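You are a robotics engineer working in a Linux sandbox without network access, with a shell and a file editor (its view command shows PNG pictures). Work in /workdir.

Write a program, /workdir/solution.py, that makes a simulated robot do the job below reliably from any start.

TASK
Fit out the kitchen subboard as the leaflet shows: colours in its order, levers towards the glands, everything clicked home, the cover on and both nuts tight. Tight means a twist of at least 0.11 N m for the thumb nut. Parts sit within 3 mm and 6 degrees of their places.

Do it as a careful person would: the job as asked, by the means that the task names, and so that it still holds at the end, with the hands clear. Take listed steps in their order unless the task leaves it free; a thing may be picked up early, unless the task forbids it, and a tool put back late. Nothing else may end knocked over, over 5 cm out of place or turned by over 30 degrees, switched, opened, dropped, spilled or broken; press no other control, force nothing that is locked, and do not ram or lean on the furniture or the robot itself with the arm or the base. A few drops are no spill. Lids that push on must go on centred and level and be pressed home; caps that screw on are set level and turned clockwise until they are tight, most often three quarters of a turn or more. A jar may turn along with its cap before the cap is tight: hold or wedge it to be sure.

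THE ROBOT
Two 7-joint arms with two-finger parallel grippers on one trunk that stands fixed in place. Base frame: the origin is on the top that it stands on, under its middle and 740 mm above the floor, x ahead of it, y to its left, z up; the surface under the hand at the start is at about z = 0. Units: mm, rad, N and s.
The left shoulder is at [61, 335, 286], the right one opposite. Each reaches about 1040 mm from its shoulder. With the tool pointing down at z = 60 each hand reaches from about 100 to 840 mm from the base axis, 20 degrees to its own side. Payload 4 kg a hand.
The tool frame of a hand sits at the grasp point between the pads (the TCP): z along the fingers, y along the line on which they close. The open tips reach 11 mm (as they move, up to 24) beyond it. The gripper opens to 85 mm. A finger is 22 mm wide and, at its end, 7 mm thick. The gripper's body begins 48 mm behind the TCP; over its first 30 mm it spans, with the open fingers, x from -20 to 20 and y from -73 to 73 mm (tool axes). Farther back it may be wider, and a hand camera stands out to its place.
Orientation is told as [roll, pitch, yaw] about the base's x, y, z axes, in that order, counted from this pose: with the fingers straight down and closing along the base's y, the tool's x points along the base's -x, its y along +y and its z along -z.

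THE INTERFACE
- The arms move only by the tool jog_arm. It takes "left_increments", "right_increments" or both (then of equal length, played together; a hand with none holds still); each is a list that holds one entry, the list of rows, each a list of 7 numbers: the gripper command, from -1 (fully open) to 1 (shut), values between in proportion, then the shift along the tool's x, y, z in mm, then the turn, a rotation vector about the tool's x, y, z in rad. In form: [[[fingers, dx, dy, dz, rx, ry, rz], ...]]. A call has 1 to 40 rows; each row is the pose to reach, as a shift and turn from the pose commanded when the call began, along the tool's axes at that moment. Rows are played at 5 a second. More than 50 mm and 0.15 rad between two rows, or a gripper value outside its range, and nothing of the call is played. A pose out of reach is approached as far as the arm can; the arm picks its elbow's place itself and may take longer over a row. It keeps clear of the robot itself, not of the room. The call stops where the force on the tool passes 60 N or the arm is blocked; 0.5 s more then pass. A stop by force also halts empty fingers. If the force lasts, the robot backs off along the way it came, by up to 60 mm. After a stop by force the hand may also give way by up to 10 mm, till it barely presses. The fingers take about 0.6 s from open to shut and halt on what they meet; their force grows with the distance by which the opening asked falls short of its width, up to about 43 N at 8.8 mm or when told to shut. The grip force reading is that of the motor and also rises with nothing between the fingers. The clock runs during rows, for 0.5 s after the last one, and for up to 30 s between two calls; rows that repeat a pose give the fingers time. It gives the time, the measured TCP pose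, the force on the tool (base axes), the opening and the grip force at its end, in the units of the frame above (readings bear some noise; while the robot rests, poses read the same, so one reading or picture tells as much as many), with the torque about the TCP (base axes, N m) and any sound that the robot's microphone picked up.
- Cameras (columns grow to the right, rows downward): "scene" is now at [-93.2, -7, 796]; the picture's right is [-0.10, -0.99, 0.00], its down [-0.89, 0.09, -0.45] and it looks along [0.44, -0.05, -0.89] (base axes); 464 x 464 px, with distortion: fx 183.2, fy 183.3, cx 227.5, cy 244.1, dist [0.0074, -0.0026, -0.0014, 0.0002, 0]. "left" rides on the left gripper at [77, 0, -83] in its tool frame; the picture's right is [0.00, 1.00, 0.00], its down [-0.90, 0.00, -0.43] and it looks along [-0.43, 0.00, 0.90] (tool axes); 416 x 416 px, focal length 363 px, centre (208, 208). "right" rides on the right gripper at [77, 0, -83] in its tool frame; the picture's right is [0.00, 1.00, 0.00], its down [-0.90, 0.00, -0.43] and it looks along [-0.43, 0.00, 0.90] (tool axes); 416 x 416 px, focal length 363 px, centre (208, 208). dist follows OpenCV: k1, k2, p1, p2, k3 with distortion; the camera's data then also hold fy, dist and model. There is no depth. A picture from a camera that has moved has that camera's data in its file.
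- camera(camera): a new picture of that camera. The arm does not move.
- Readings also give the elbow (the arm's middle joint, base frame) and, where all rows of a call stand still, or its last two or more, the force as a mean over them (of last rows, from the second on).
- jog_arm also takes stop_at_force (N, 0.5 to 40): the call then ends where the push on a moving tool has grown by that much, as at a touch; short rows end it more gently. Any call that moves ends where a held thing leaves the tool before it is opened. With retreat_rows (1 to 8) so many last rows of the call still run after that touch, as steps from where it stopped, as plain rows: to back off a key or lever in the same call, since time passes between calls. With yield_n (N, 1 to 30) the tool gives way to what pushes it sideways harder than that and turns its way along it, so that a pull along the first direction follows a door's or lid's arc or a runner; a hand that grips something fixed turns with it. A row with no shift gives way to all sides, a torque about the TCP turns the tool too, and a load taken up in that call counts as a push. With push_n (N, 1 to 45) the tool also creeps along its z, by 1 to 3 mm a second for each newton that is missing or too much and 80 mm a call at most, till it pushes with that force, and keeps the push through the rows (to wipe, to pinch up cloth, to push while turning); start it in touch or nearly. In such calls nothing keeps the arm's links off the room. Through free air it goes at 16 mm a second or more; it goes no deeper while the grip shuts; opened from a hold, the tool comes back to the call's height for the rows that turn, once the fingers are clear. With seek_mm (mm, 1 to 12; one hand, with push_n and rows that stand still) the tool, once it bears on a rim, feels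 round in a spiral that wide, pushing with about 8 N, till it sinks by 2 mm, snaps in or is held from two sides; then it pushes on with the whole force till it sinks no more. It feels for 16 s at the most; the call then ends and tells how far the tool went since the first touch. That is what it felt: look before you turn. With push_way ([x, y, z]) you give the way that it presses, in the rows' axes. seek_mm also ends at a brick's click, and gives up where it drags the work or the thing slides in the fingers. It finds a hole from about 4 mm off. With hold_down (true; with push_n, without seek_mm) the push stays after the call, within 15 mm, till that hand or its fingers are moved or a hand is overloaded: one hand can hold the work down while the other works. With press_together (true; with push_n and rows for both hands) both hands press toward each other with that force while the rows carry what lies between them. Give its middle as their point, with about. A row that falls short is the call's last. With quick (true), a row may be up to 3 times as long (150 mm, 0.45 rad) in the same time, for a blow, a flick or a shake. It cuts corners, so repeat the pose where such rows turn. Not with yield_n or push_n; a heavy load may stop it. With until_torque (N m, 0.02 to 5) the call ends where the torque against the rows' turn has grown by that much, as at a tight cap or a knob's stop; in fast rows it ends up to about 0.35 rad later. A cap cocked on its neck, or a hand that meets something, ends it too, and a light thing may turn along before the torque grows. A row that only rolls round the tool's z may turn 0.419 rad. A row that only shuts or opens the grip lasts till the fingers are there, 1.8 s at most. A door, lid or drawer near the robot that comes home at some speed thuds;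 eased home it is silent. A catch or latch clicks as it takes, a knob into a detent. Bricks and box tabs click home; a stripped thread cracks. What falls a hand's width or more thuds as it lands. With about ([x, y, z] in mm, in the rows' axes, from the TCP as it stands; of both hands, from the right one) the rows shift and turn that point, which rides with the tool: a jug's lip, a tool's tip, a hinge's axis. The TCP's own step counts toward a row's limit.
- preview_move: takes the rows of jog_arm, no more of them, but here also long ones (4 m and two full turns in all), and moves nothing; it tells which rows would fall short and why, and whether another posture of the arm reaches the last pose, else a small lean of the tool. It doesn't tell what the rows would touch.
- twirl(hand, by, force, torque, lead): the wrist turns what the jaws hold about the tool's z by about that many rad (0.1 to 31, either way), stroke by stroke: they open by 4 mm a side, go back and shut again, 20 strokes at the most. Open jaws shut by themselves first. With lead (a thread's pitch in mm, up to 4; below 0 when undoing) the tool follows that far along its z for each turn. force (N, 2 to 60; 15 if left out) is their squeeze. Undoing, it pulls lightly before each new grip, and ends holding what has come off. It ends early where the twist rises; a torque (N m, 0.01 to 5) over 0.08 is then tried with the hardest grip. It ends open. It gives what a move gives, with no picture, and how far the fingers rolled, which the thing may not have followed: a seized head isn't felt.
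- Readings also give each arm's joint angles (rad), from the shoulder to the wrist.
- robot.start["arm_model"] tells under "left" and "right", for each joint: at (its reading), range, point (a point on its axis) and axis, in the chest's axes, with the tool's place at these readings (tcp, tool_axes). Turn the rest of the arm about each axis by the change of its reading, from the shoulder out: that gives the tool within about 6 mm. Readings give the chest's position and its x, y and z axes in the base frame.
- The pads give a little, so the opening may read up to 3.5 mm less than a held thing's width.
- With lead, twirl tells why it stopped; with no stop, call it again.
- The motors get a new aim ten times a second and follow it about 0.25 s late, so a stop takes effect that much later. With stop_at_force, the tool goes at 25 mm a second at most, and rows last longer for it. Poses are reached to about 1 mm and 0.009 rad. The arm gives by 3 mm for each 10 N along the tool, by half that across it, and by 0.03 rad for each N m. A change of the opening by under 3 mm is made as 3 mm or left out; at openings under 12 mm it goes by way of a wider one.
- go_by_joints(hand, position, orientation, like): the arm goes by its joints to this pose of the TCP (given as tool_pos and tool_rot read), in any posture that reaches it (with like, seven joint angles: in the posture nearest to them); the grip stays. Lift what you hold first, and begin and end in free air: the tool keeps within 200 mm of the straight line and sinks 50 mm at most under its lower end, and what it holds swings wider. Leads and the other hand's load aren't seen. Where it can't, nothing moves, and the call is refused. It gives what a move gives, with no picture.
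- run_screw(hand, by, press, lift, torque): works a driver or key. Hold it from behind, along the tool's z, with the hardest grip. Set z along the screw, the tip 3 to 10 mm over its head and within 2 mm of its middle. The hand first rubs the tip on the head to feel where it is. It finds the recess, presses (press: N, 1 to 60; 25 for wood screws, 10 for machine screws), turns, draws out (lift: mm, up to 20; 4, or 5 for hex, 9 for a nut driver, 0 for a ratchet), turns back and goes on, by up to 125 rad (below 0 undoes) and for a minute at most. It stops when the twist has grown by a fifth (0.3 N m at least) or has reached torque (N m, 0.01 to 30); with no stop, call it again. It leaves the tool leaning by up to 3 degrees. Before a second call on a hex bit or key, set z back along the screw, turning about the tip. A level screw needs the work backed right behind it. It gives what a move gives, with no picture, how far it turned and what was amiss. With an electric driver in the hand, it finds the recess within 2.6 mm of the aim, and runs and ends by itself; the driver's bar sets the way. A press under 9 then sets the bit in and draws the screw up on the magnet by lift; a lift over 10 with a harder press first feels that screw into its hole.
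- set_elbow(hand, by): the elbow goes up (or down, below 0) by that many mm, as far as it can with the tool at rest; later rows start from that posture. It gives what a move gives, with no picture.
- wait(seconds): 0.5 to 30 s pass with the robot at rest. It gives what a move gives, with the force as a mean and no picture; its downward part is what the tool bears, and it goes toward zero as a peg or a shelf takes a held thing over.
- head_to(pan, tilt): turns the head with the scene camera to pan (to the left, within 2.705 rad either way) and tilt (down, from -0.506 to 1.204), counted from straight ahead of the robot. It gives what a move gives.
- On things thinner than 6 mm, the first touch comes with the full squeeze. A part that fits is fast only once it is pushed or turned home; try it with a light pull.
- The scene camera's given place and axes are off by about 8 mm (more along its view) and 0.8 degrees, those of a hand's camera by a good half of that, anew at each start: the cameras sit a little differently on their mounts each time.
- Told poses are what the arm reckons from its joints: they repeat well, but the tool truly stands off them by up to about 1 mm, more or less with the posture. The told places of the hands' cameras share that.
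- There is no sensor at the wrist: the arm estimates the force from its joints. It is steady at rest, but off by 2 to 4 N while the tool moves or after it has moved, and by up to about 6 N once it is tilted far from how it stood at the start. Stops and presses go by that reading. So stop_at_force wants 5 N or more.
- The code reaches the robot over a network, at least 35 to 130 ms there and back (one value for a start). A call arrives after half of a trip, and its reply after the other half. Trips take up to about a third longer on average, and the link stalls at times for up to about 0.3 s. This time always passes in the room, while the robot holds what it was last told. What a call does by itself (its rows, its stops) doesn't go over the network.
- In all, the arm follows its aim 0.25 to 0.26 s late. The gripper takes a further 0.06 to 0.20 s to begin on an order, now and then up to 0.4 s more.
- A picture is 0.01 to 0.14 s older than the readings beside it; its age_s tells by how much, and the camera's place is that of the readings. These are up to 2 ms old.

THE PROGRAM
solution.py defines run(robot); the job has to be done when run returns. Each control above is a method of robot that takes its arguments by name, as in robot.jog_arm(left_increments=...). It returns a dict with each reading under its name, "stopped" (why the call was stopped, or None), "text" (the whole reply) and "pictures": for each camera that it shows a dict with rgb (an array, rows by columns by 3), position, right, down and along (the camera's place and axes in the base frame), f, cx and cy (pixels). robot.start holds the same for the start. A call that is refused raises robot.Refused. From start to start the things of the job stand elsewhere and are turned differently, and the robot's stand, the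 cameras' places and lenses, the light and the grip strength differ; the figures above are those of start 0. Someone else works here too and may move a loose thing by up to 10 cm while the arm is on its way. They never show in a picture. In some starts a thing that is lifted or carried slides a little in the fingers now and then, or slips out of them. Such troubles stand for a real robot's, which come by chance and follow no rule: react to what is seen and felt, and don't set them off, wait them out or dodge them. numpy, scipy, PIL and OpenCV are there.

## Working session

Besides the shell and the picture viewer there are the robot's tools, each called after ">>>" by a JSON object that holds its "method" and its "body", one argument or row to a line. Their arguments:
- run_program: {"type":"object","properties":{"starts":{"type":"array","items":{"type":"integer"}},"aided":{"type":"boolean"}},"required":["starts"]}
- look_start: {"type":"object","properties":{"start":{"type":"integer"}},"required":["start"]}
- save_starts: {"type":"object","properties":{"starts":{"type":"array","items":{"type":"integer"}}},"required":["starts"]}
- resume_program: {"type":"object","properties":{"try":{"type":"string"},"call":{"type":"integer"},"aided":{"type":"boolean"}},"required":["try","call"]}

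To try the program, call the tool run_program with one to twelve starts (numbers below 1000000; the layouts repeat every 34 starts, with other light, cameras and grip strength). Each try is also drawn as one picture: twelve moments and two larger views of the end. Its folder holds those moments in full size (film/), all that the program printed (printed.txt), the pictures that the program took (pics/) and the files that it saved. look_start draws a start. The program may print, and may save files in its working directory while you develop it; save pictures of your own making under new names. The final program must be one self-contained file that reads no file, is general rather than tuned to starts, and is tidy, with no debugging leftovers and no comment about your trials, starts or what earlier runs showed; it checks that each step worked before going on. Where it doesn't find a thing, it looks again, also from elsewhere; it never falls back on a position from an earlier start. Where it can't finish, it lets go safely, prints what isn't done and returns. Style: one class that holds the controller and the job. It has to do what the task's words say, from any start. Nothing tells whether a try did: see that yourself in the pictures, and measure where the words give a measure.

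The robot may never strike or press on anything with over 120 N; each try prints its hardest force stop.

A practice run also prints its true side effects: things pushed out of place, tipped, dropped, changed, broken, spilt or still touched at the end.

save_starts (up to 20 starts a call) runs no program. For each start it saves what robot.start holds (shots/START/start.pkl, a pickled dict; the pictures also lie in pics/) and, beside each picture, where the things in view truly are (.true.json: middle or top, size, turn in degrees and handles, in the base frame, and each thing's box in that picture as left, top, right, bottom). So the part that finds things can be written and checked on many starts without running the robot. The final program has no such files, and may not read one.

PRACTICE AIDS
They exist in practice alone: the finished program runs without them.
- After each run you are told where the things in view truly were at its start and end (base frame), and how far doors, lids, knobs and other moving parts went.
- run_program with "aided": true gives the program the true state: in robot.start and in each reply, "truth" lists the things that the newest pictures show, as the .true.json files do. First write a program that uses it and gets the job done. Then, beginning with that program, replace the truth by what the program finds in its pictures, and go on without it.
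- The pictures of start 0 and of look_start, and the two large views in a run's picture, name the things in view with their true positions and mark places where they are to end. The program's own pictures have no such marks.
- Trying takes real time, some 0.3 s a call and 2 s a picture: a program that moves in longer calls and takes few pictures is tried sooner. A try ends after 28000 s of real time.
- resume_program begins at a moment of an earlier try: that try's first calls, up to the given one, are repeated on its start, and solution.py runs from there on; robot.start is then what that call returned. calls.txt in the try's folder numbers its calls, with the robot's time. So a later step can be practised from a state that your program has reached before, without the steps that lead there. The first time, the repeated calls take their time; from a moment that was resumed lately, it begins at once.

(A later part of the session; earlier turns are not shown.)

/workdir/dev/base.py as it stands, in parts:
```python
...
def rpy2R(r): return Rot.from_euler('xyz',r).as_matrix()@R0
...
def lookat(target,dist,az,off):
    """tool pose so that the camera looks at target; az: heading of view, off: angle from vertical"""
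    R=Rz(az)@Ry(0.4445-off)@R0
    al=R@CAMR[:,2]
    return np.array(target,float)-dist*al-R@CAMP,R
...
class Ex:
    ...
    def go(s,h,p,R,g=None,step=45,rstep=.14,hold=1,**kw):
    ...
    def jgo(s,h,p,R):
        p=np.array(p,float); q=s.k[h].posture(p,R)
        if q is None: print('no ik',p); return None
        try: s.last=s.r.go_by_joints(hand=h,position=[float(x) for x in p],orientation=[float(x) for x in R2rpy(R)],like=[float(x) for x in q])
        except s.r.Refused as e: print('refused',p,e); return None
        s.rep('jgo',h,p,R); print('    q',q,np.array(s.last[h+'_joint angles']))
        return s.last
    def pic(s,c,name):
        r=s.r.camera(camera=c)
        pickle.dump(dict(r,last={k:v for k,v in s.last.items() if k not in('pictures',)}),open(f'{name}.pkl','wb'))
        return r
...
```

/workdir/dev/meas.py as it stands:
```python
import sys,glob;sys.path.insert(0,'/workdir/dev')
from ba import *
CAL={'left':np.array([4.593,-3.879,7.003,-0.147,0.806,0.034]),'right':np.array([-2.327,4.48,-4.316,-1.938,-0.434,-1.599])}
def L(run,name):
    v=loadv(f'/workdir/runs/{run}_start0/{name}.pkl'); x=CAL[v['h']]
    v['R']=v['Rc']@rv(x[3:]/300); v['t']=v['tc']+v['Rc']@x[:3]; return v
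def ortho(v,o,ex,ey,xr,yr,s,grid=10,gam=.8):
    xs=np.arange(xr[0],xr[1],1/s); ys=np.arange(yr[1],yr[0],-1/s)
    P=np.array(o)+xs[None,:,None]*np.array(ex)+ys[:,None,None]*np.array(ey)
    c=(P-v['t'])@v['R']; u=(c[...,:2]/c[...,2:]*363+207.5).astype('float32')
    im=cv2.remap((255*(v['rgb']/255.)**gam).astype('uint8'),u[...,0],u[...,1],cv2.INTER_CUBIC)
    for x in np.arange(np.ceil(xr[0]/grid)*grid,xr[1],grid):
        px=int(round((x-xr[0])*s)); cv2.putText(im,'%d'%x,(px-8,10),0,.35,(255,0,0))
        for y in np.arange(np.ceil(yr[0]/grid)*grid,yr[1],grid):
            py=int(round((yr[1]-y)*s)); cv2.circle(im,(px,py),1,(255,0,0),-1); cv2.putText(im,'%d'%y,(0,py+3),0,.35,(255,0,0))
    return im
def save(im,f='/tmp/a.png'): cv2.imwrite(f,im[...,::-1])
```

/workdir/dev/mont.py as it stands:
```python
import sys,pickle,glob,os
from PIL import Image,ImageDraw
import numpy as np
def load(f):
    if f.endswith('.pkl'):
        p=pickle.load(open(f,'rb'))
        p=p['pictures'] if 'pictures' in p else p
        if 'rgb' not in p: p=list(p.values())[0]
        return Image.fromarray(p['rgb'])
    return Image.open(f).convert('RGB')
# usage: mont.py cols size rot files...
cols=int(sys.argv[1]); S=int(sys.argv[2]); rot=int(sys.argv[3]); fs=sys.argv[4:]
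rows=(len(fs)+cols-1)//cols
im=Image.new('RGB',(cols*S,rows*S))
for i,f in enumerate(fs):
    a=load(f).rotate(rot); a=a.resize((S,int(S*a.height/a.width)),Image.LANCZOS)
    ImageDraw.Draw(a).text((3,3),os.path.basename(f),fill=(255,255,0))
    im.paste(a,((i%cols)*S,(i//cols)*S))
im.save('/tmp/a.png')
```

```bash
cd /workdir; python3 dev/mont.py 4 464 0 $(for i in 1 2 3 5 7 9 11 13 15 17 18 19; do echo shots/$i/pics/000_scene.png; done); python3 - <<'EOF'
import pickle
for i in range(20):
    s=pickle.load(open(f'/workdir/shots/{i}/start.pkl','rb'))
    p=s['pictures']['scene']
    print(i,s['left_tool_pos'],s['right_tool_pos'],s['head pan, tilt'],[round(x) for x in p['position']],round(p['f']),p['rgb'].shape, s['left_tool_rot'][2],s['right_tool_rot'][2])
print(p.keys())
EOF
```

```text
0 [441.7, 127.8, 335.6] [492.9, -228.3, 289.6] [-0.105, 1.108] [-93, -7, 796] 183 (464, 464, 3) 0.0 0.002
1 [416.1, 195.6, 299.5] [474.8, -264.7, 316.1] [-0.222, 1.147] [-97, -14, 794] 231 (464, 464, 3) 0.0 0.0
2 [440.9, 130.4, 287.2] [457.6, -293.1, 351.5] [-0.295, 1.18] [-101, -18, 791] 214 (464, 464, 3) 0.002 0.0
3 [383.0, 254.8, 326.8] [357.7, -117.4, 363.0] [0.024, 1.087] [-91, 2, 797] 191 (464, 464, 3) -0.002 0.0
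4 [440.2, 318.7, 339.0] [454.9, -69.5, 290.1] [-0.202, 1.107] [-94, -14, 796] 194 (464, 464, 3) 0.002 0.0
5 [443.5, 121.4, 272.4] [481.6, -251.4, 303.5] [-0.187, 1.201] [-101, -11, 790] 201 (464, 464, 3) 0.0 0.0
6 [453.0, -78.6, 362.6] [413.7, -501.6, 313.1] [-0.478, 1.201] [-107, -28, 790] 187 (464, 464, 3) 0.0 0.0
7 [466.9, 481.8, 315.7] [375.6, 22.3, 343.9] [0.079, 1.052] [-89, 6, 800] 197 (464, 464, 3) -0.002 0.0
8 [476.8, 581.9, 276.2] [372.8, 49.9, 342.4] [0.353, 1.162] [-101, 22, 792] 188 (464, 464, 3) 0.002 0.0
9 [452.2, -84.3, 268.4] [441.7, -531.8, 359.7] [-0.534, 1.086] [-100, -35, 798] 218 (464, 464, 3) 0.003 0.0
10 [453.0, 81.0, 360.8] [440.3, -319.0, 299.3] [-0.344, 1.197] [-104, -20, 790] 197 (464, 464, 3) 0.002 0.0
11 [463.3, 408.3, 339.3] [376.4, 13.6, 330.2] [0.0, 1.11] [-93, 0, 796] 210 (464, 464, 3) 0.002 -0.002
12 [210.3, 781.9, 281.9] [451.6, 84.5, 276.7] [0.557, 1.049] [-99, 38, 800] 194 (464, 464, 3) 0.0 0.002
13 [401.3, 481.8, 284.0] [371.4, 63.9, 245.8] [0.489, 1.112] [-101, 31, 796] 216 (464, 464, 3) 0.0 0.0
14 [395.5, 487.1, 309.5] [373.1, 48.0, 269.2] [0.41, 1.047] [-94, 29, 800] 243 (464, 464, 3) 0.002 0.0
15 [368.5, 74.7, 372.2] [472.7, -268.2, 306.6] [-0.208, 1.094] [-93, -14, 797] 201 (464, 464, 3) 0.002 0.0
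16 [435.2, 149.7, 330.9] [480.8, -253.0, 326.2] [-0.23, 1.114] [-95, -15, 796] 227 (464, 464, 3) 0.002 0.0
17 [468.8, 596.2, 286.9] [376.3, 3.6, 310.6] [0.182, 1.075] [-91, 13, 798] 238 (464, 464, 3) -0.002 -0.002
18 [424.6, 175.4, 357.0] [510.1, -326.2, 272.0] [-0.241, 1.15] [-98, -15, 793] 196 (464, 464, 3) 0.0 -0.002
19 [412.2, 519.3, 282.3] [373.3, 44.5, 245.4] [0.22, 1.082] [-92, 15, 798] 208 (464, 464, 3) 0.002 0.0
dict_keys(['position', 'right', 'down', 'along', 'f', 'cx', 'cy', 'fy', 'dist', 'model', 'age_s', 'rgb'])
```

View /tmp/a.png

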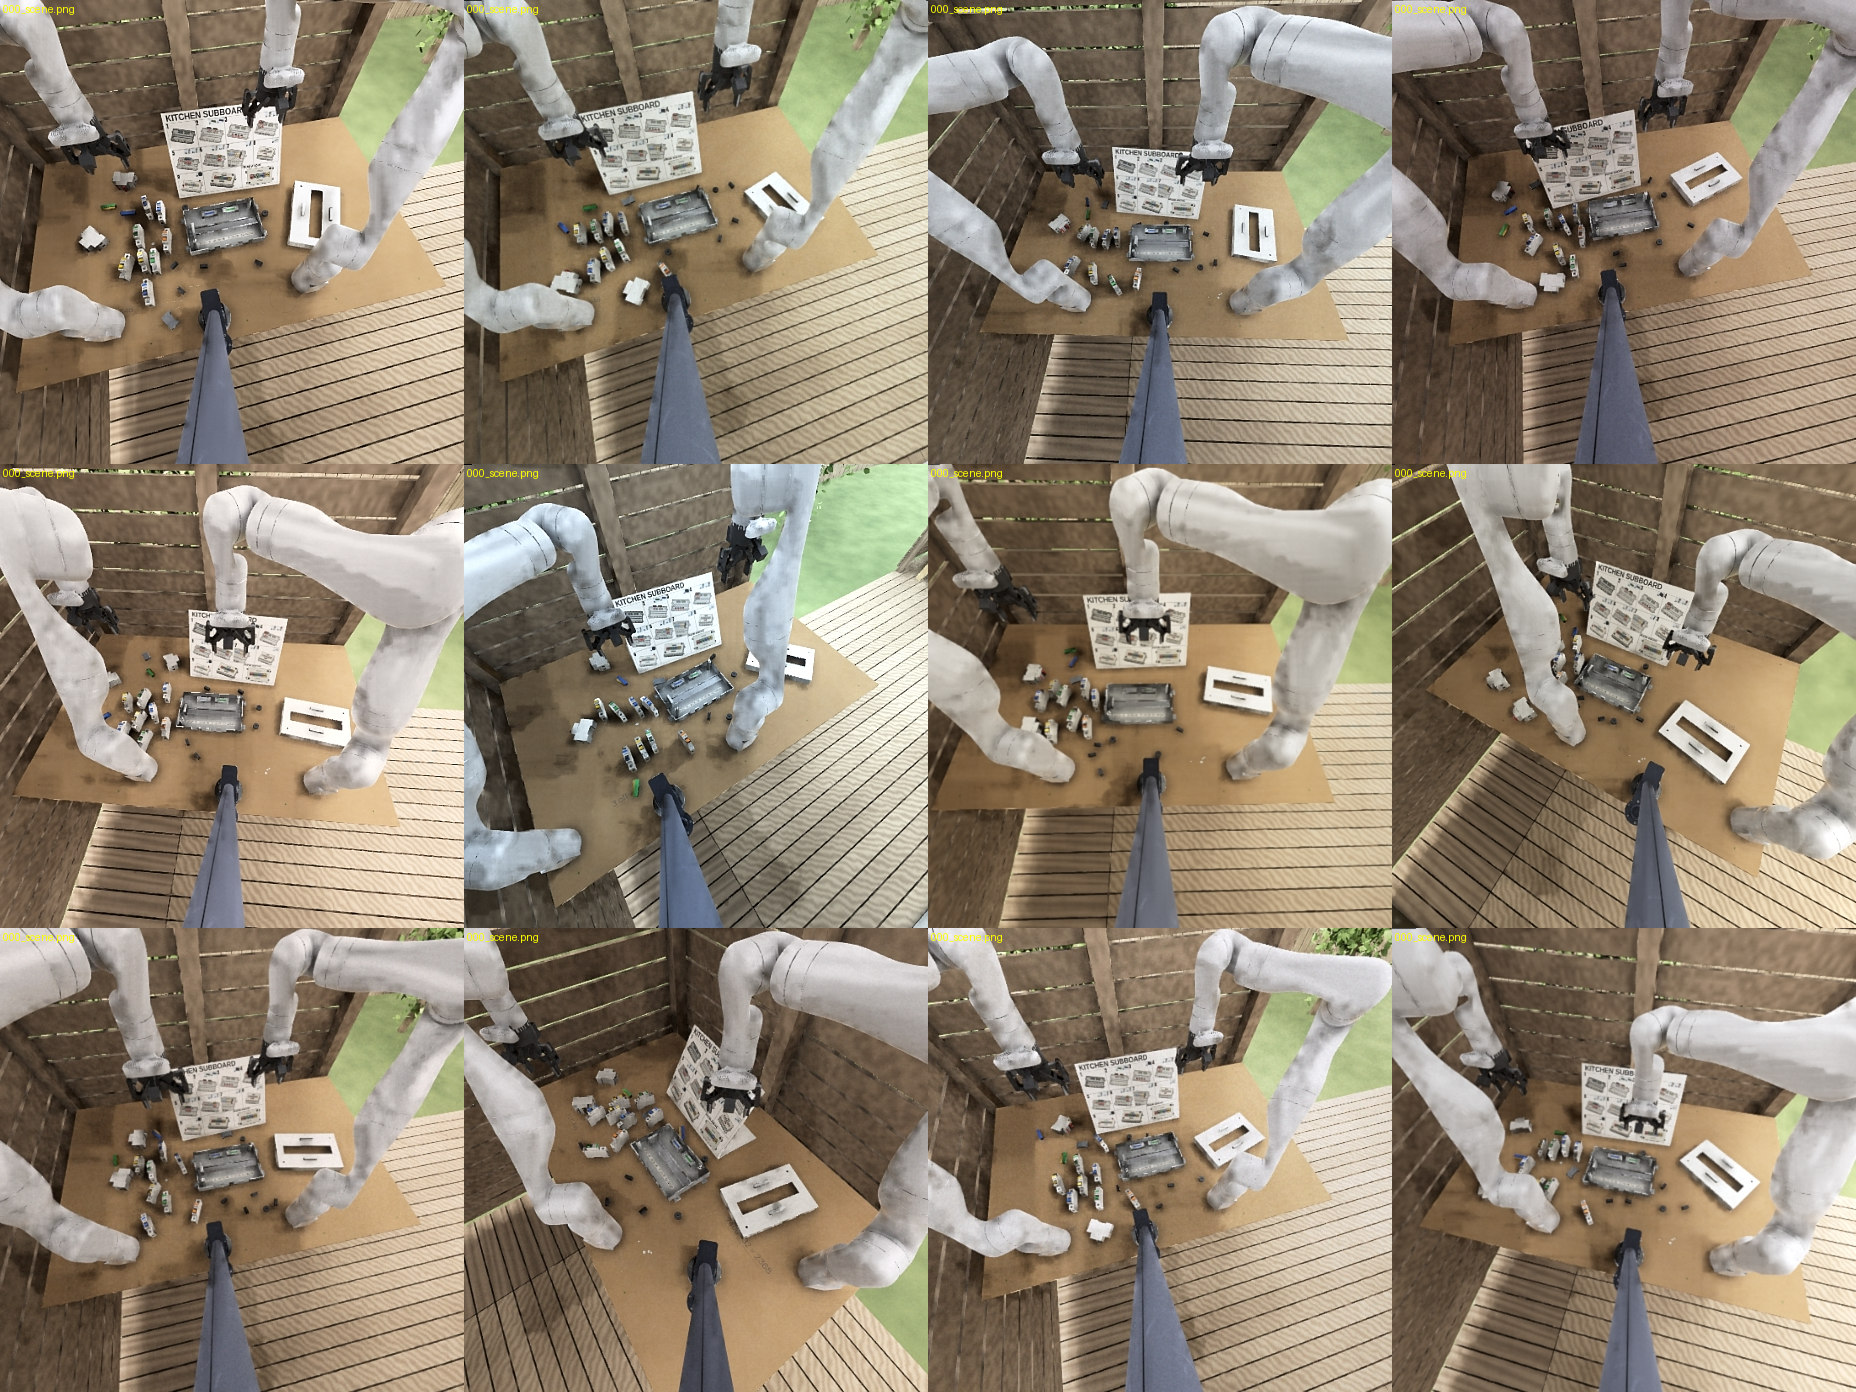

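```bash
cd /workdir; cat > dev/e3.py <<'EOF'
import time
def run(robot):
    print(time.time())
    e=Ex(robot)
    # left hand parked at (330,200,260); right camera looks at it horizontally-ish
    c=np.array([300,230,250.])
    for yaw,g,name in((0,-1,'a'),(np.pi/2,-1,'b'),(np.pi/2,.6,'c'),(-np.pi/2,-.05,'d')):
        e.jgo('left',c,rpy2R([0,0,yaw]))
        e.go('left',c,rpy2R([0,0,yaw]),g=g,hold=3)
        if name=='a':
            p,R=lookat(c+[0,0,70],300,np.pi/2,np.radians(80)); print(p)
            e.jgo('right',p,R)
        e.pic('right',name)
        pickle.dump(e.last,open(name+'_l.pkl','wb'))
    p,R=lookat([-20,0,120],420,np.radians(170),np.radians(55)); e.jgo('right',p,R); e.pic('right','m0')
    p,R=lookat([-40,0,150],400,np.radians(125),np.radians(55)); e.jgo('right',p,R); e.pic('right','m1')
    p,R=lookat([-40,0,400],500,np.radians(130),np.radians(85)); e.jgo('right',p,R); e.pic('right','m2')
    robot.head_to(pan=0,tilt=1.2); e.pic('right','m3'); e.pic('scene','s')
    print(time.time())
EOF
cat dev/base.py dev/e3.py > solution.py
```

```text
(no output)
```

>>> {"method": "run_program", "body": {
  "starts": [0,1,3,5],
  "aided": true
}}

```text
start 0: the program ran to its end; ended at 45 s after 21 calls; force stops 0; side effects: none; picture: runs/012_start0/film.png
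truly, at the start (base frame, mm): cable gland middle [147.0, -184.0, 10.0], turned -92.0 degrees; board cover middle [398.0, -449.0, 23.0], turned 4.0 degrees; red main switch middle [375.0, 322.0, 38.0], turned -90.0 degrees; black safety module middle [243.0, 367.0, 18.0], turned 101.0 degrees; green breaker middle [347.0, 216.0, 38.0], turned -102.0 degrees; green breaker middle [163.0, 143.0, 38.0], turned -78.0 degrees; blue breaker middle [396.0, 87.0, 38.0], turned -99.0 degrees; blue breaker middle [178.0, 263.0, 38.0], turned -108.0 degrees; blue breaker middle [406.0, 136.0, 38.0], turned -80.0 degrees; orange breaker middle [139.0, -32.0, 38.0], turned -89.0 degrees; yellow breaker middle [275.0, 164.0, 38.0], turned -93.0 degrees; yellow breaker middle [156.0, 84.0, 38.0], turned -102.0 degrees; end bracket middle [629.0, 242.0, 5.0], turned 102.0 degrees; blue neutral bar middle [444.0, 383.0, 7.0], turned -169.0 degrees; green earth bar middle [523.0, 241.0, 7.0], turned 37.0 degrees; thumb nut middle [60.0, -101.0, 8.0], turned 38.0 degrees
truly, at the end (base frame, mm): cable gland middle [147.0, -184.0, 10.0], turned -92.0 degrees; board cover middle [398.0, -449.0, 23.0], turned 4.0 degrees; red main switch middle [375.0, 322.0, 38.0], turned -90.0 degrees; black safety module middle [243.0, 367.0, 18.0], turned 101.0 degrees; green breaker middle [347.0, 216.0, 38.0], turned -102.0 degrees; green breaker middle [163.0, 143.0, 38.0], turned -78.0 degrees; blue breaker middle [396.0, 87.0, 38.0], turned -99.0 degrees; blue breaker middle [178.0, 263.0, 38.0], turned -108.0 degrees; blue breaker middle [406.0, 136.0, 38.0], turned -80.0 degrees; orange breaker middle [139.0, -32.0, 38.0], turned -89.0 degrees; yellow breaker middle [275.0, 164.0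, 38.0], turned -93.0 degrees; yellow breaker middle [156.0, 84.0, 38.0], turned -102.0 degrees; end bracket middle [629.0, 242.0, 5.0], turned 102.0 degrees; blue neutral bar middle [444.0, 383.0, 7.0], turned -169.0 degrees; green earth bar middle [523.0, 241.0, 7.0], turned 37.0 degrees; thumb nut middle [60.0, -101.0, 8.0], turned 38.0 degrees
1798673975.116193
jgo left [300. 230. 250.] err [-0.2 -0.2  0. ] 0.002 None t 2.8 F [1.1, -0.1, -0.3] w 85.1 0.3 {}
    q [ 0.663 -0.052  0.261  2.107  0.015  1.085  2.733] [ 0.473 -0.047  0.079  2.103  0.005  1.084  2.745]
go left [300. 230. 250.] err [ 0.1 -0.3 -0.1] 0.003 None t 4.2 F [1.0, -0.2, -0.3] w 85.1 0.1 {}
[300.     46.843 386.643]
jgo right [300.   46.8 386.6] err [ 0.  -0.   0.3] 0.006 None t 16.4 F [1.7, 0.9, -1.0] w 85.1 0.1 {}
    q [ 0.092 -0.017 -0.374  2.05  -1.123  0.946 -1.406] [-0.03  -0.012 -0.492  2.04  -1.114  0.953 -1.412]
jgo left [300. 230. 250.] err [-0.2  0.1  0.2] 0.005 None t 21.5 F [1.0, 0.5, -0.4] w 85.1 0.1 {}
    q [-1.049 -0.091 -1.313  2.073 -0.099  1.093  1.353] [-0.948 -0.066 -1.244  2.073 -0.066  1.091  1.302]
go left [300. 230. 250.] err [-0.2  0.2  0.2] 0.008 None t 22.9 F [1.4, -0.4, -0.4] w 85.1 0.0 {}
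jgo left [300. 230. 250.] err [-0.4 -0.1  0.1] 0.003 None t 23.9 F [1.0, 0.2, -0.9] w 85.1 0.0 {}
    q [-1.049 -0.091 -1.313  2.073 -0.099  1.093  1.353] [-0.946 -0.066 -1.243  2.073 -0.068  1.091  1.304]
go left [300. 230. 250.] err [ 0.3 -0.1  0.1] 0.0 None t 25.3 F [0.4, -1.0, -0.2] w 16.7 0.2 {}
jgo left [300. 230. 250.] err [0.2 0.1 0.2] 0.004 None t 35.6 F [1.2, -0.3, 1.1] w 16.7 0.0 {}
    q [-0.023 -0.035 -0.395  2.089 -0.015  1.085 -1.935] [-0.157 -0.031 -0.522  2.084 -0.019  1.087 -1.922]
go left [300. 230. 250.] err [0.2 0.1 0.2] 0.006 None t 37.0 F [0.9, -0.3, 1.6] w 44.8 0.0 {}
jgo right [212.5 -41.  326.6] err [ 0.4  0.  -0.2] 0.003 None t 40.4 F [0.5, 0.0, -0.9] w 85.1 0.1 {}
    q [ 0.255  0.302 -0.605  1.628 -0.268  1.537 -0.99 ] [ 0.237  0.309 -0.632  1.627 -0.26   1.536 -1.002]
jgo right [  86.  -180.   345.2] err [-0.3 -0.2  0.1] 0.002 None t 43.4 F [2.0, 0.5, -1.7] w 85.1 0.1 {}
    q [ 0.737 -0.517  0.233  2.201 -0.4    1.494 -1.455] [ 0.757 -0.522  0.241  2.201 -0.396  1.491 -1.468]
no ik [ 209.082 -296.844  467.856]
1798674009.090667

start 1: the program ran to its end; ended at 46 s after 21 calls; force stops 0; side effects: none; picture: runs/012_start1/film.png
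truly, at the start (base frame, mm): cable gland middle [183.0, 2.0, 10.0], turned 79.0 degrees; cable gland middle [210.0, 104.0, 10.0], turned 125.0 degrees; cable gland middle [152.0, -188.0, 10.0], turned 50.0 degrees; cable gland middle [116.0, 93.0, 10.0], turned 38.0 degrees; board cover middle [291.0, -455.0, 23.0], turned -24.0 degrees; red main switch middle [616.0, 257.0, 18.0], turned 165.0 degrees; black safety module middle [368.0, 384.0, 18.0], turned 132.0 degrees; green breaker middle [341.0, 210.0, 38.0], turned -90.0 degrees; green breaker middle [230.0, 162.0, 38.0], turned -90.0 degrees; blue breaker middle [424.0, 121.0, 38.0], turned -94.0 degrees; blue breaker middle [127.0, 195.0, 38.0], turned -89.0 degrees; blue breaker middle [461.0, 171.0, 38.0], turned -82.0 degrees; orange breaker middle [299.0, 113.0, 38.0], turned -99.0 degrees; yellow breaker middle [231.0, 260.0, 38.0], turned -106.0 degrees; yellow breaker middle [239.0, 201.0, 38.0], turned -83.0 degrees; end bracket middle [30.0, 141.0, 5.0], turned 123.0 degrees
truly, at the end (base frame, mm): cable gland middle [183.0, 2.0, 10.0], turned 79.0 degrees; cable gland middle [210.0, 104.0, 10.0], turned 125.0 degrees; cable gland middle [152.0, -188.0, 10.0], turned 50.0 degrees; cable gland middle [116.0, 93.0, 10.0], turned 38.0 degrees; board cover middle [291.0, -455.0, 23.0], turned -24.0 degrees; red main switch middle [616.0, 257.0, 18.0], turned 165.0 degrees; black safety module middle [368.0, 384.0, 18.0], turned 132.0 degrees; green breaker middle [341.0, 210.0, 38.0], turned -90.0 degrees; green breaker middle [230.0, 162.0, 38.0], turned -90.0 degrees; blue breaker middle [424.0, 121.0, 38.0], turned -94.0 degrees; blue breaker middle [127.0, 195.0, 38.0], turned -89.0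 degrees; blue breaker middle [461.0, 171.0, 38.0], turned -82.0 degrees; orange breaker middle [299.0, 113.0, 38.0], turned -99.0 degrees; yellow breaker middle [231.0, 260.0, 38.0], turned -106.0 degrees; yellow breaker middle [239.0, 201.0, 38.0], turned -83.0 degrees; end bracket middle [30.0, 141.0, 5.0], turned 123.0 degrees
1798673974.5824778
jgo left [300. 230. 250.] err [-0.1 -0.1 -0.1] 0.002 None t 2.8 F [-0.3, -0.1, 0.1] w 85.2 0.1 {}
    q [ 0.664 -0.051  0.261  2.106  0.015  1.085  2.732] [ 0.67  -0.052  0.269  2.107  0.016  1.086  2.733]
go left [300. 230. 250.] err [-0.1 -0.3 -0.2] 0.002 None t 4.3 F [-0.2, 0.0, 0.1] w 85.2 0.0 {}
[300.     46.843 386.643]
jgo right [300.   46.8 386.6] err [ 0.1 -0.2 -0. ] 0.005 None t 16.2 F [-2.0, -0.2, -2.4] w 85.2 0.1 {}
    q [ 0.093 -0.017 -0.373  2.05  -1.123  0.947 -1.407] [-0.063 -0.012 -0.522  2.049 -1.127  0.953 -1.395]
jgo left [300. 230. 250.] err [-0.1  0.2  0.1] 0.006 None t 21.3 F [-0.2, -0.1, 2.0] w 85.2 0.0 {}
    q [-1.044 -0.088 -1.312  2.073 -0.095  1.093  1.349] [-0.925 -0.068 -1.22   2.075 -0.07   1.089  1.312]
go left [300. 230. 250.] err [0.  0.1 0.1] 0.008 None t 22.7 F [0.1, -0.2, 1.9] w 85.2 0.1 {}
jgo left [300. 230. 250.] err [-0.1  0.2  0.1] 0.006 None t 23.9 F [-1.0, -0.1, 1.0] w 85.2 0.1 {}
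    q [-1.044 -0.088 -1.312  2.073 -0.095  1.093  1.349] [-0.929 -0.068 -1.222  2.075 -0.072  1.089  1.306]
go left [300. 230. 250.] err [-0.2 -0.6 -0.1] 0.009 None t 25.4 F [0.2, -0.5, 0.8] w 16.8 0.0 {}
jgo left [300. 230. 250.] err [0.  0.3 0.1] 0.005 None t 35.7 F [-0.7, -0.3, 0.0] w 16.8 0.0 {}
    q [-0.022 -0.035 -0.395  2.089 -0.015  1.085 -1.936] [-0.103 -0.037 -0.471  2.089 -0.016  1.084 -1.934]
go left [300. 230. 250.] err [ 0.  -0.6  0.1] 0.009 None t 37.2 F [-0.3, 0.5, 0.6] w 44.9 0.1 {}
jgo right [212.5 -41.  326.6] err [-0.3  0.  -0.4] 0.003 None t 40.6 F [-1.3, 0.9, -1.4] w 85.2 0.1 {}
    q [ 0.255  0.301 -0.605  1.629 -0.269  1.538 -0.99 ] [ 0.253  0.305 -0.611  1.627 -0.267  1.538 -0.99 ]
jgo right [  86.  -180.   345.2] err [ 0.1 -0.2  0.3] 0.002 None t 43.7 F [0.3, -0.4, -0.9] w 85.2 0.0 {}
    q [ 0.738 -0.519  0.234  2.201 -0.4    1.494 -1.457] [ 0.756 -0.522  0.241  2.201 -0.396  1.491 -1.468]
no ik [ 209.082 -296.844  467.856]
1798674007.0175343

start 3: the program ran to its end; ended at 46 s after 21 calls; force stops 0; side effects: none; picture: runs/012_start3/film.png
truly, at the start (base frame, mm): cable gland middle [193.0, -70.0, 10.0], turned 58.0 degrees; cable gland middle [377.0, -218.0, 10.0], turned 64.0 degrees; cable gland middle [428.0, 108.0, 10.0], turned -69.0 degrees; cable gland middle [229.0, -244.0, 10.0], turned -7.0 degrees; board cover middle [385.0, -439.0, 23.0], turned 169.0 degrees; red main switch middle [420.0, 493.0, 18.0], turned -126.0 degrees; green breaker middle [344.0, 310.0, 38.0], turned -91.0 degrees; green breaker middle [120.0, 188.0, 38.0], turned -55.0 degrees; blue breaker middle [347.0, 202.0, 38.0], turned -84.0 degrees; blue breaker middle [198.0, 382.0, 38.0], turned -106.0 degrees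; blue breaker middle [336.0, 248.0, 38.0], turned -98.0 degrees; orange breaker middle [146.0, 93.0, 38.0], turned -99.0 degrees; yellow breaker middle [370.0, 361.0, 38.0], turned -115.0 degrees; yellow breaker middle [168.0, 284.0, 38.0], turned -77.0 degrees; end bracket middle [559.0, 293.0, 5.0], turned 78.0 degrees; blue neutral bar middle [572.0, 397.0, 7.0], turned -163.0 degrees
truly, at the end (base frame, mm): cable gland middle [193.0, -70.0, 10.0], turned 58.0 degrees; cable gland middle [377.0, -218.0, 10.0], turned 64.0 degrees; cable gland middle [428.0, 108.0, 10.0], turned -69.0 degrees; cable gland middle [229.0, -244.0, 10.0], turned -7.0 degrees; board cover middle [385.0, -439.0, 23.0], turned 169.0 degrees; red main switch middle [420.0, 493.0, 18.0], turned -126.0 degrees; green breaker middle [344.0, 310.0, 38.0], turned -91.0 degrees; green breaker middle [120.0, 188.0, 38.0], turned -55.0 degrees; blue breaker middle [347.0, 202.0, 38.0], turned -84.0 degrees; blue breaker middle [198.0, 382.0, 38.0], turned -106.0 degrees; blue breaker middle [336.0, 248.0, 38.0], turned -98.0 degrees; orange breaker middle [146.0, 93.0, 38.0], turned -99.0 degrees; yellow breaker middle [370.0, 361.0, 38.0], turned -115.0 degrees; yellow breaker middle [168.0, 284.0, 38.0], turned -77.0 degrees; end bracket middle [559.0, 293.0, 5.0], turned 78.0 degrees; blue neutral bar middle [572.0, 397.0, 7.0], turned -163.0 degrees
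1798673974.2216423
jgo left [300. 230. 250.] err [ 0.2  0.  -0.3] 0.002 None t 5.6 F [-0.3, -0.9, -0.5] w 85.1 0.1 {}
    q [ 0.663 -0.052  0.261  2.107  0.015  1.085  2.733] [ 0.628 -0.047  0.229  2.105  0.012  1.086  2.738]
go left [300. 230. 250.] err [-0.4 -0.1  0.5] 0.002 None t 7.1 F [0.0, -0.2, -0.4] w 85.1 0.1 {}
[300.     46.843 386.643]
jgo right [300.   46.8 386.6] err [ 0.1  0.1 -0. ] 0.006 None t 19.0 F [0.0, -2.5, -1.7] w 85.1 0.1 {}
    q [ 0.092 -0.017 -0.374  2.049 -1.123  0.946 -1.407] [ 0.225 -0.019 -0.246  2.051 -1.115  0.942 -1.412]
jgo left [300. 230. 250.] err [-0.4 -0.1  0. ] 0.007 None t 23.9 F [-0.7, 0.1, -0.4] w 85.1 0.1 {}
    q [-1.05  -0.092 -1.312  2.073 -0.101  1.094  1.357] [-0.958 -0.072 -1.253  2.073 -0.072  1.091  1.312]
go left [300. 230. 250.] err [0.7 0.1 0. ] 0.006 None t 25.2 F [-0.7, -0.8, -0.5] w 85.1 0.1 {}
jgo left [300. 230. 250.] err [-0.3  0.  -0.1] 0.007 None t 26.0 F [0.1, -0.4, -0.9] w 85.1 0.1 {}
    q [-1.05  -0.092 -1.312  2.073 -0.101  1.094  1.357] [-0.956 -0.079 -1.234  2.077 -0.087  1.089  1.328]
go left [300. 230. 250.] err [ 0.4  0.  -0.3] 0.005 None t 27.4 F [0.4, -0.8, -1.4] w 16.8 0.0 {}
jgo left [300. 230. 250.] err [-0.8  0.1  0.2] 0.006 None t 37.5 F [-0.3, -0.7, -1.1] w 16.8 0.1 {}
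    q [-0.023 -0.035 -0.395  2.089 -0.015  1.085 -1.935] [-0.115 -0.038 -0.487  2.089 -0.016  1.084 -1.934]
go left [300. 230. 250.] err [1.  0.1 0.4] 0.007 None t 38.8 F [0.1, 0.6, -0.8] w 44.8 0.0 {}
jgo right [212.5 -41.  326.6] err [-0.4  0.2 -0.4] 0.003 None t 42.0 F [-0.3, -1.4, 2.1] w 85.1 0.0 {}
    q [ 0.256  0.303 -0.605  1.627 -0.268  1.538 -0.991] [ 0.284  0.297 -0.562  1.63  -0.281  1.541 -0.974]
jgo right [  86.  -180.   345.2] err [-0.4 -0.1  0.2] 0.002 None t 44.9 F [-0.6, -2.2, 0.8] w 85.1 0.0 {}
    q [ 0.737 -0.517  0.233  2.2   -0.401  1.494 -1.455] [ 0.759 -0.522  0.241  2.201 -0.396  1.489 -1.47 ]
no ik [ 209.082 -296.844  467.856]
1798674006.341795

start 5: the program ran to its end; ended at 45 s after 21 calls; force stops 0; side effects: none; picture: runs/012_start5/film.png
truly, at the start (base frame, mm): cable gland middle [161.0, -44.0, 10.0], turned -76.0 degrees; cable gland middle [228.0, -384.0, 10.0], turned -131.0 degrees; cable gland middle [106.0, -62.0, 10.0], turned -93.0 degrees; cable gland middle [491.0, -266.0, 10.0], turned 143.0 degrees; board cover middle [449.0, -522.0, 23.0], turned 109.0 degrees; red main switch middle [542.0, 407.0, 18.0], turned -112.0 degrees; black safety module middle [81.0, 219.0, 18.0], turned 169.0 degrees; green breaker middle [360.0, 210.0, 38.0], turned -85.0 degrees; green breaker middle [130.0, 126.0, 38.0], turned -90.0 degrees; blue breaker middle [359.0, 93.0, 38.0], turned -94.0 degrees; blue breaker middle [252.0, 279.0, 38.0], turned -126.0 degrees; blue breaker middle [322.0, 149.0, 38.0], turned -71.0 degrees; orange breaker middle [255.0, 82.0, 38.0], turned -94.0 degrees; yellow breaker middle [356.0, 295.0, 38.0], turned -74.0 degrees; yellow breaker middle [194.0, 180.0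, 38.0], turned -78.0 degrees; end bracket middle [570.0, 272.0, 5.0], turned -156.0 degrees
truly, at the end (base frame, mm): cable gland middle [161.0, -44.0, 10.0], turned -76.0 degrees; cable gland middle [228.0, -384.0, 10.0], turned -131.0 degrees; cable gland middle [106.0, -62.0, 10.0], turned -93.0 degrees; cable gland middle [491.0, -266.0, 10.0], turned 143.0 degrees; board cover middle [449.0, -522.0, 23.0], turned 109.0 degrees; red main switch middle [542.0, 407.0, 18.0], turned -112.0 degrees; black safety module middle [81.0, 219.0, 18.0], turned 169.0 degrees; green breaker middle [360.0, 210.0, 38.0], turned -85.0 degrees; green breaker middle [130.0, 126.0, 38.0], turned -90.0 degrees; blue breaker middle [359.0, 93.0, 38.0], turned -94.0 degrees; blue breaker middle [252.0, 279.0, 38.0], turned -126.0 degrees; blue breaker middle [322.0, 149.0, 38.0], turned -71.0 degrees; orange breaker middle [255.0, 82.0, 38.0], turned -94.0 degrees; yellow breaker middle [356.0, 295.0, 38.0], turned -74.0 degrees; yellow breaker middle [194.0, 180.0, 38.0], turned -78.0 degrees; end bracket middle [570.0, 272.0, 5.0], turned -156.0 degrees
1798673975.0090747
jgo left [300. 230. 250.] err [-0.1 -0.3 -0.1] 0.005 None t 2.7 F [1.0, -1.4, 1.1] w 85.1 0.0 {}
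    q [ 0.663 -0.052  0.261  2.106  0.015  1.086  2.733] [ 0.45  -0.042  0.054  2.1    0.005  1.087  2.747]
go left [300. 230. 250.] err [-0.2  0.4  0.3] 0.003 None t 4.1 F [0.0, -1.7, -1.1] w 85.1 0.0 {}
[300.     46.843 386.643]
jgo right [300.   46.8 386.6] err [-0.1  0.3 -0.2] 0.005 None t 16.0 F [0.3, -1.3, -5.1] w 85.1 0.0 {}
    q [ 0.093 -0.018 -0.373  2.05  -1.122  0.947 -1.408] [-0.086 -0.012 -0.546  2.049 -1.129  0.949 -1.398]
jgo left [300. 230. 250.] err [-0.3  0.3  0.3] 0.003 None t 21.1 F [0.6, -1.5, 1.0] w 85.1 0.1 {}
    q [-1.049 -0.091 -1.313  2.072 -0.1    1.095  1.354] [-0.929 -0.07  -1.218  2.075 -0.075  1.089  1.318]
go left [300. 230. 250.] err [-0.4  0.3  0.3] 0.003 None t 22.5 F [1.0, -1.5, 0.9] w 85.1 0.0 {}
jgo left [300. 230. 250.] err [-0.4  0.3  0.3] 0.003 None t 23.5 F [0.8, -1.5, 0.8] w 85.1 0.0 {}
    q [-1.049 -0.091 -1.313  2.072 -0.1    1.095  1.354] [-0.929 -0.07  -1.218  2.075 -0.075  1.089  1.318]
go left [300. 230. 250.] err [ 0.2  0.1 -0.2] 0.002 None t 24.9 F [0.5, -0.6, 0.0] w 16.8 0.0 {}
jgo left [300. 230. 250.] err [-0.2  0.3 -0.1] 0.006 None t 35.1 F [0.5, -2.0, -1.1] w 16.8 0.1 {}
    q [-0.022 -0.035 -0.395  2.088 -0.015  1.086 -1.936] [-0.239 -0.031 -0.599  2.082 -0.023  1.087 -1.915]
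go left [300. 230. 250.] err [-0.2  0.3 -0.1] 0.005 None t 36.5 F [0.7, -1.2, -0.4] w 44.8 0.1 {}
jgo right [212.5 -41.  326.6] err [-0.   0.4  0.1] 0.003 None t 39.8 F [-1.2, 0.4, -1.0] w 85.1 0.0 {}
    q [ 0.255  0.302 -0.605  1.628 -0.269  1.538 -0.99 ] [ 0.274  0.298 -0.579  1.628 -0.276  1.539 -0.986]
jgo right [  86.  -180.   345.2] err [0.3 0.2 0.1] 0.006 None t 42.8 F [0.7, 1.5, -3.0] w 85.1 0.0 {}
    q [ 0.738 -0.518  0.234  2.2   -0.4    1.495 -1.457] [ 0.759 -0.522  0.237  2.199 -0.394  1.487 -1.473]
no ik [ 209.082 -296.844  467.856]
1798674005.319327
```

```bash
cd /workdir; for d in runs/01[2-5]*; do head -1 $d/printed.txt; tail -1 $d/printed.txt; done; cut -c1-200 runs/012_start0/printed.txt; python3 dev/mont.py 3 620 0 runs/012_start0/{a,b,c,d,m0,m1,m2,m3,s}.pkl
```

```text
1798673975.116193
1798674009.090667
1798673974.5824778
1798674007.0175343
1798673974.2216423
1798674006.341795
1798673975.0090747
1798674005.319327
1798673975.116193
jgo left [300. 230. 250.] err [-0.2 -0.2  0. ] 0.002 None t 2.8 F [1.1, -0.1, -0.3] w 85.1 0.3 {}
    q [ 0.663 -0.052  0.261  2.107  0.015  1.085  2.733] [ 0.473 -0.047  0.079  2.103  0.005  1.084  2.745]
go left [300. 230. 250.] err [ 0.1 -0.3 -0.1] 0.003 None t 4.2 F [1.0, -0.2, -0.3] w 85.1 0.1 {}
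[300.     46.843 386.643]
jgo right [300.   46.8 386.6] err [ 0.  -0.   0.3] 0.006 None t 16.4 F [1.7, 0.9, -1.0] w 85.1 0.1 {}
    q [ 0.092 -0.017 -0.374  2.05  -1.123  0.946 -1.406] [-0.03  -0.012 -0.492  2.04  -1.114  0.953 -1.412]
jgo left [300. 230. 250.] err [-0.2  0.1  0.2] 0.005 None t 21.5 F [1.0, 0.5, -0.4] w 85.1 0.1 {}
    q [-1.049 -0.091 -1.313  2.073 -0.099  1.093  1.353] [-0.948 -0.066 -1.244  2.073 -0.066  1.091  1.302]
go left [300. 230. 250.] err [-0.2  0.2  0.2] 0.008 None t 22.9 F [1.4, -0.4, -0.4] w 85.1 0.0 {}
jgo left [300. 230. 250.] err [-0.4 -0.1  0.1] 0.003 None t 23.9 F [1.0, 0.2, -0.9] w 85.1 0.0 {}
    q [-1.049 -0.091 -1.313  2.073 -0.099  1.093  1.353] [-0.946 -0.066 -1.243  2.073 -0.068  1.091  1.304]
go left [300. 230. 250.] err [ 0.3 -0.1  0.1] 0.0 None t 25.3 F [0.4, -1.0, -0.2] w 16.7 0.2 {}
jgo left [300. 230. 250.] err [0.2 0.1 0.2] 0.004 None t 35.6 F [1.2, -0.3, 1.1] w 16.7 0.0 {}
    q [-0.023 -0.035 -0.395  2.089 -0.015  1.085 -1.935] [-0.157 -0.031 -0.522  2.084 -0.019  1.087 -1.922]
go left [300. 230. 250.] err [0.2 0.1 0.2] 0.006 None t 37.0 F [0.9, -0.3, 1.6] w 44.8 0.0 {}
jgo right [212.5 -41.  326.6] err [ 0.4  0.  -0.2] 0.003 None t 40.4 F [0.5, 0.0, -0.9] w 85.1 0.1 {}
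    q [ 0.255  0.302 -0.605  1.628 -0.268  1.537 -0.99 ] [ 0.237  0.309 -0.632  1.627 -0.26   1.536 -1.002]
jgo right [  86.  -180.   345.2] err [-0.3 -0.2  0.1] 0.002 None t 43.4 F [2.0, 0.5, -1.7] w 85.1 0.1 {}
    q [ 0.737 -0.517  0.233  2.201 -0.4    1.494 -1.455] [ 0.757 -0.522  0.241  2.201 -0.396  1.491 -1.468]
no ik [ 209.082 -296.844  467.856]
1798674009.090667
```

```bash
cd /workdir; cat > /tmp/g.py <<'EOF'
import sys;sys.path.insert(0,'/workdir/dev')
from meas import *
out=[]
for n,ax in(('a',0),('b',1),('c',1),('d',1)):
    v=L('012',n); l=pickle.load(open(f'/workdir/runs/012_start0/{n}_l.pkl','rb'))
    R=rpy2R(l['left_tool_rot']); t=np.array(l['left_tool_pos'])
    o=t+np.array([0,-11 if ax else 0,0])
    out.append(ortho(v,o,R[:,ax],-R[:,2],(-110,110),(-40,180),4,gam=.55))
save(np.vstack([np.hstack(out[:2]),np.hstack(out[2:])]))
EOF
python3 /tmp/g.py; cp /tmp/a.png /tmp/b.png; python3 dev/mont.py 3 560 0 runs/012_start0/{m0,m1,s}.pkl
```

```text
(no output)
```

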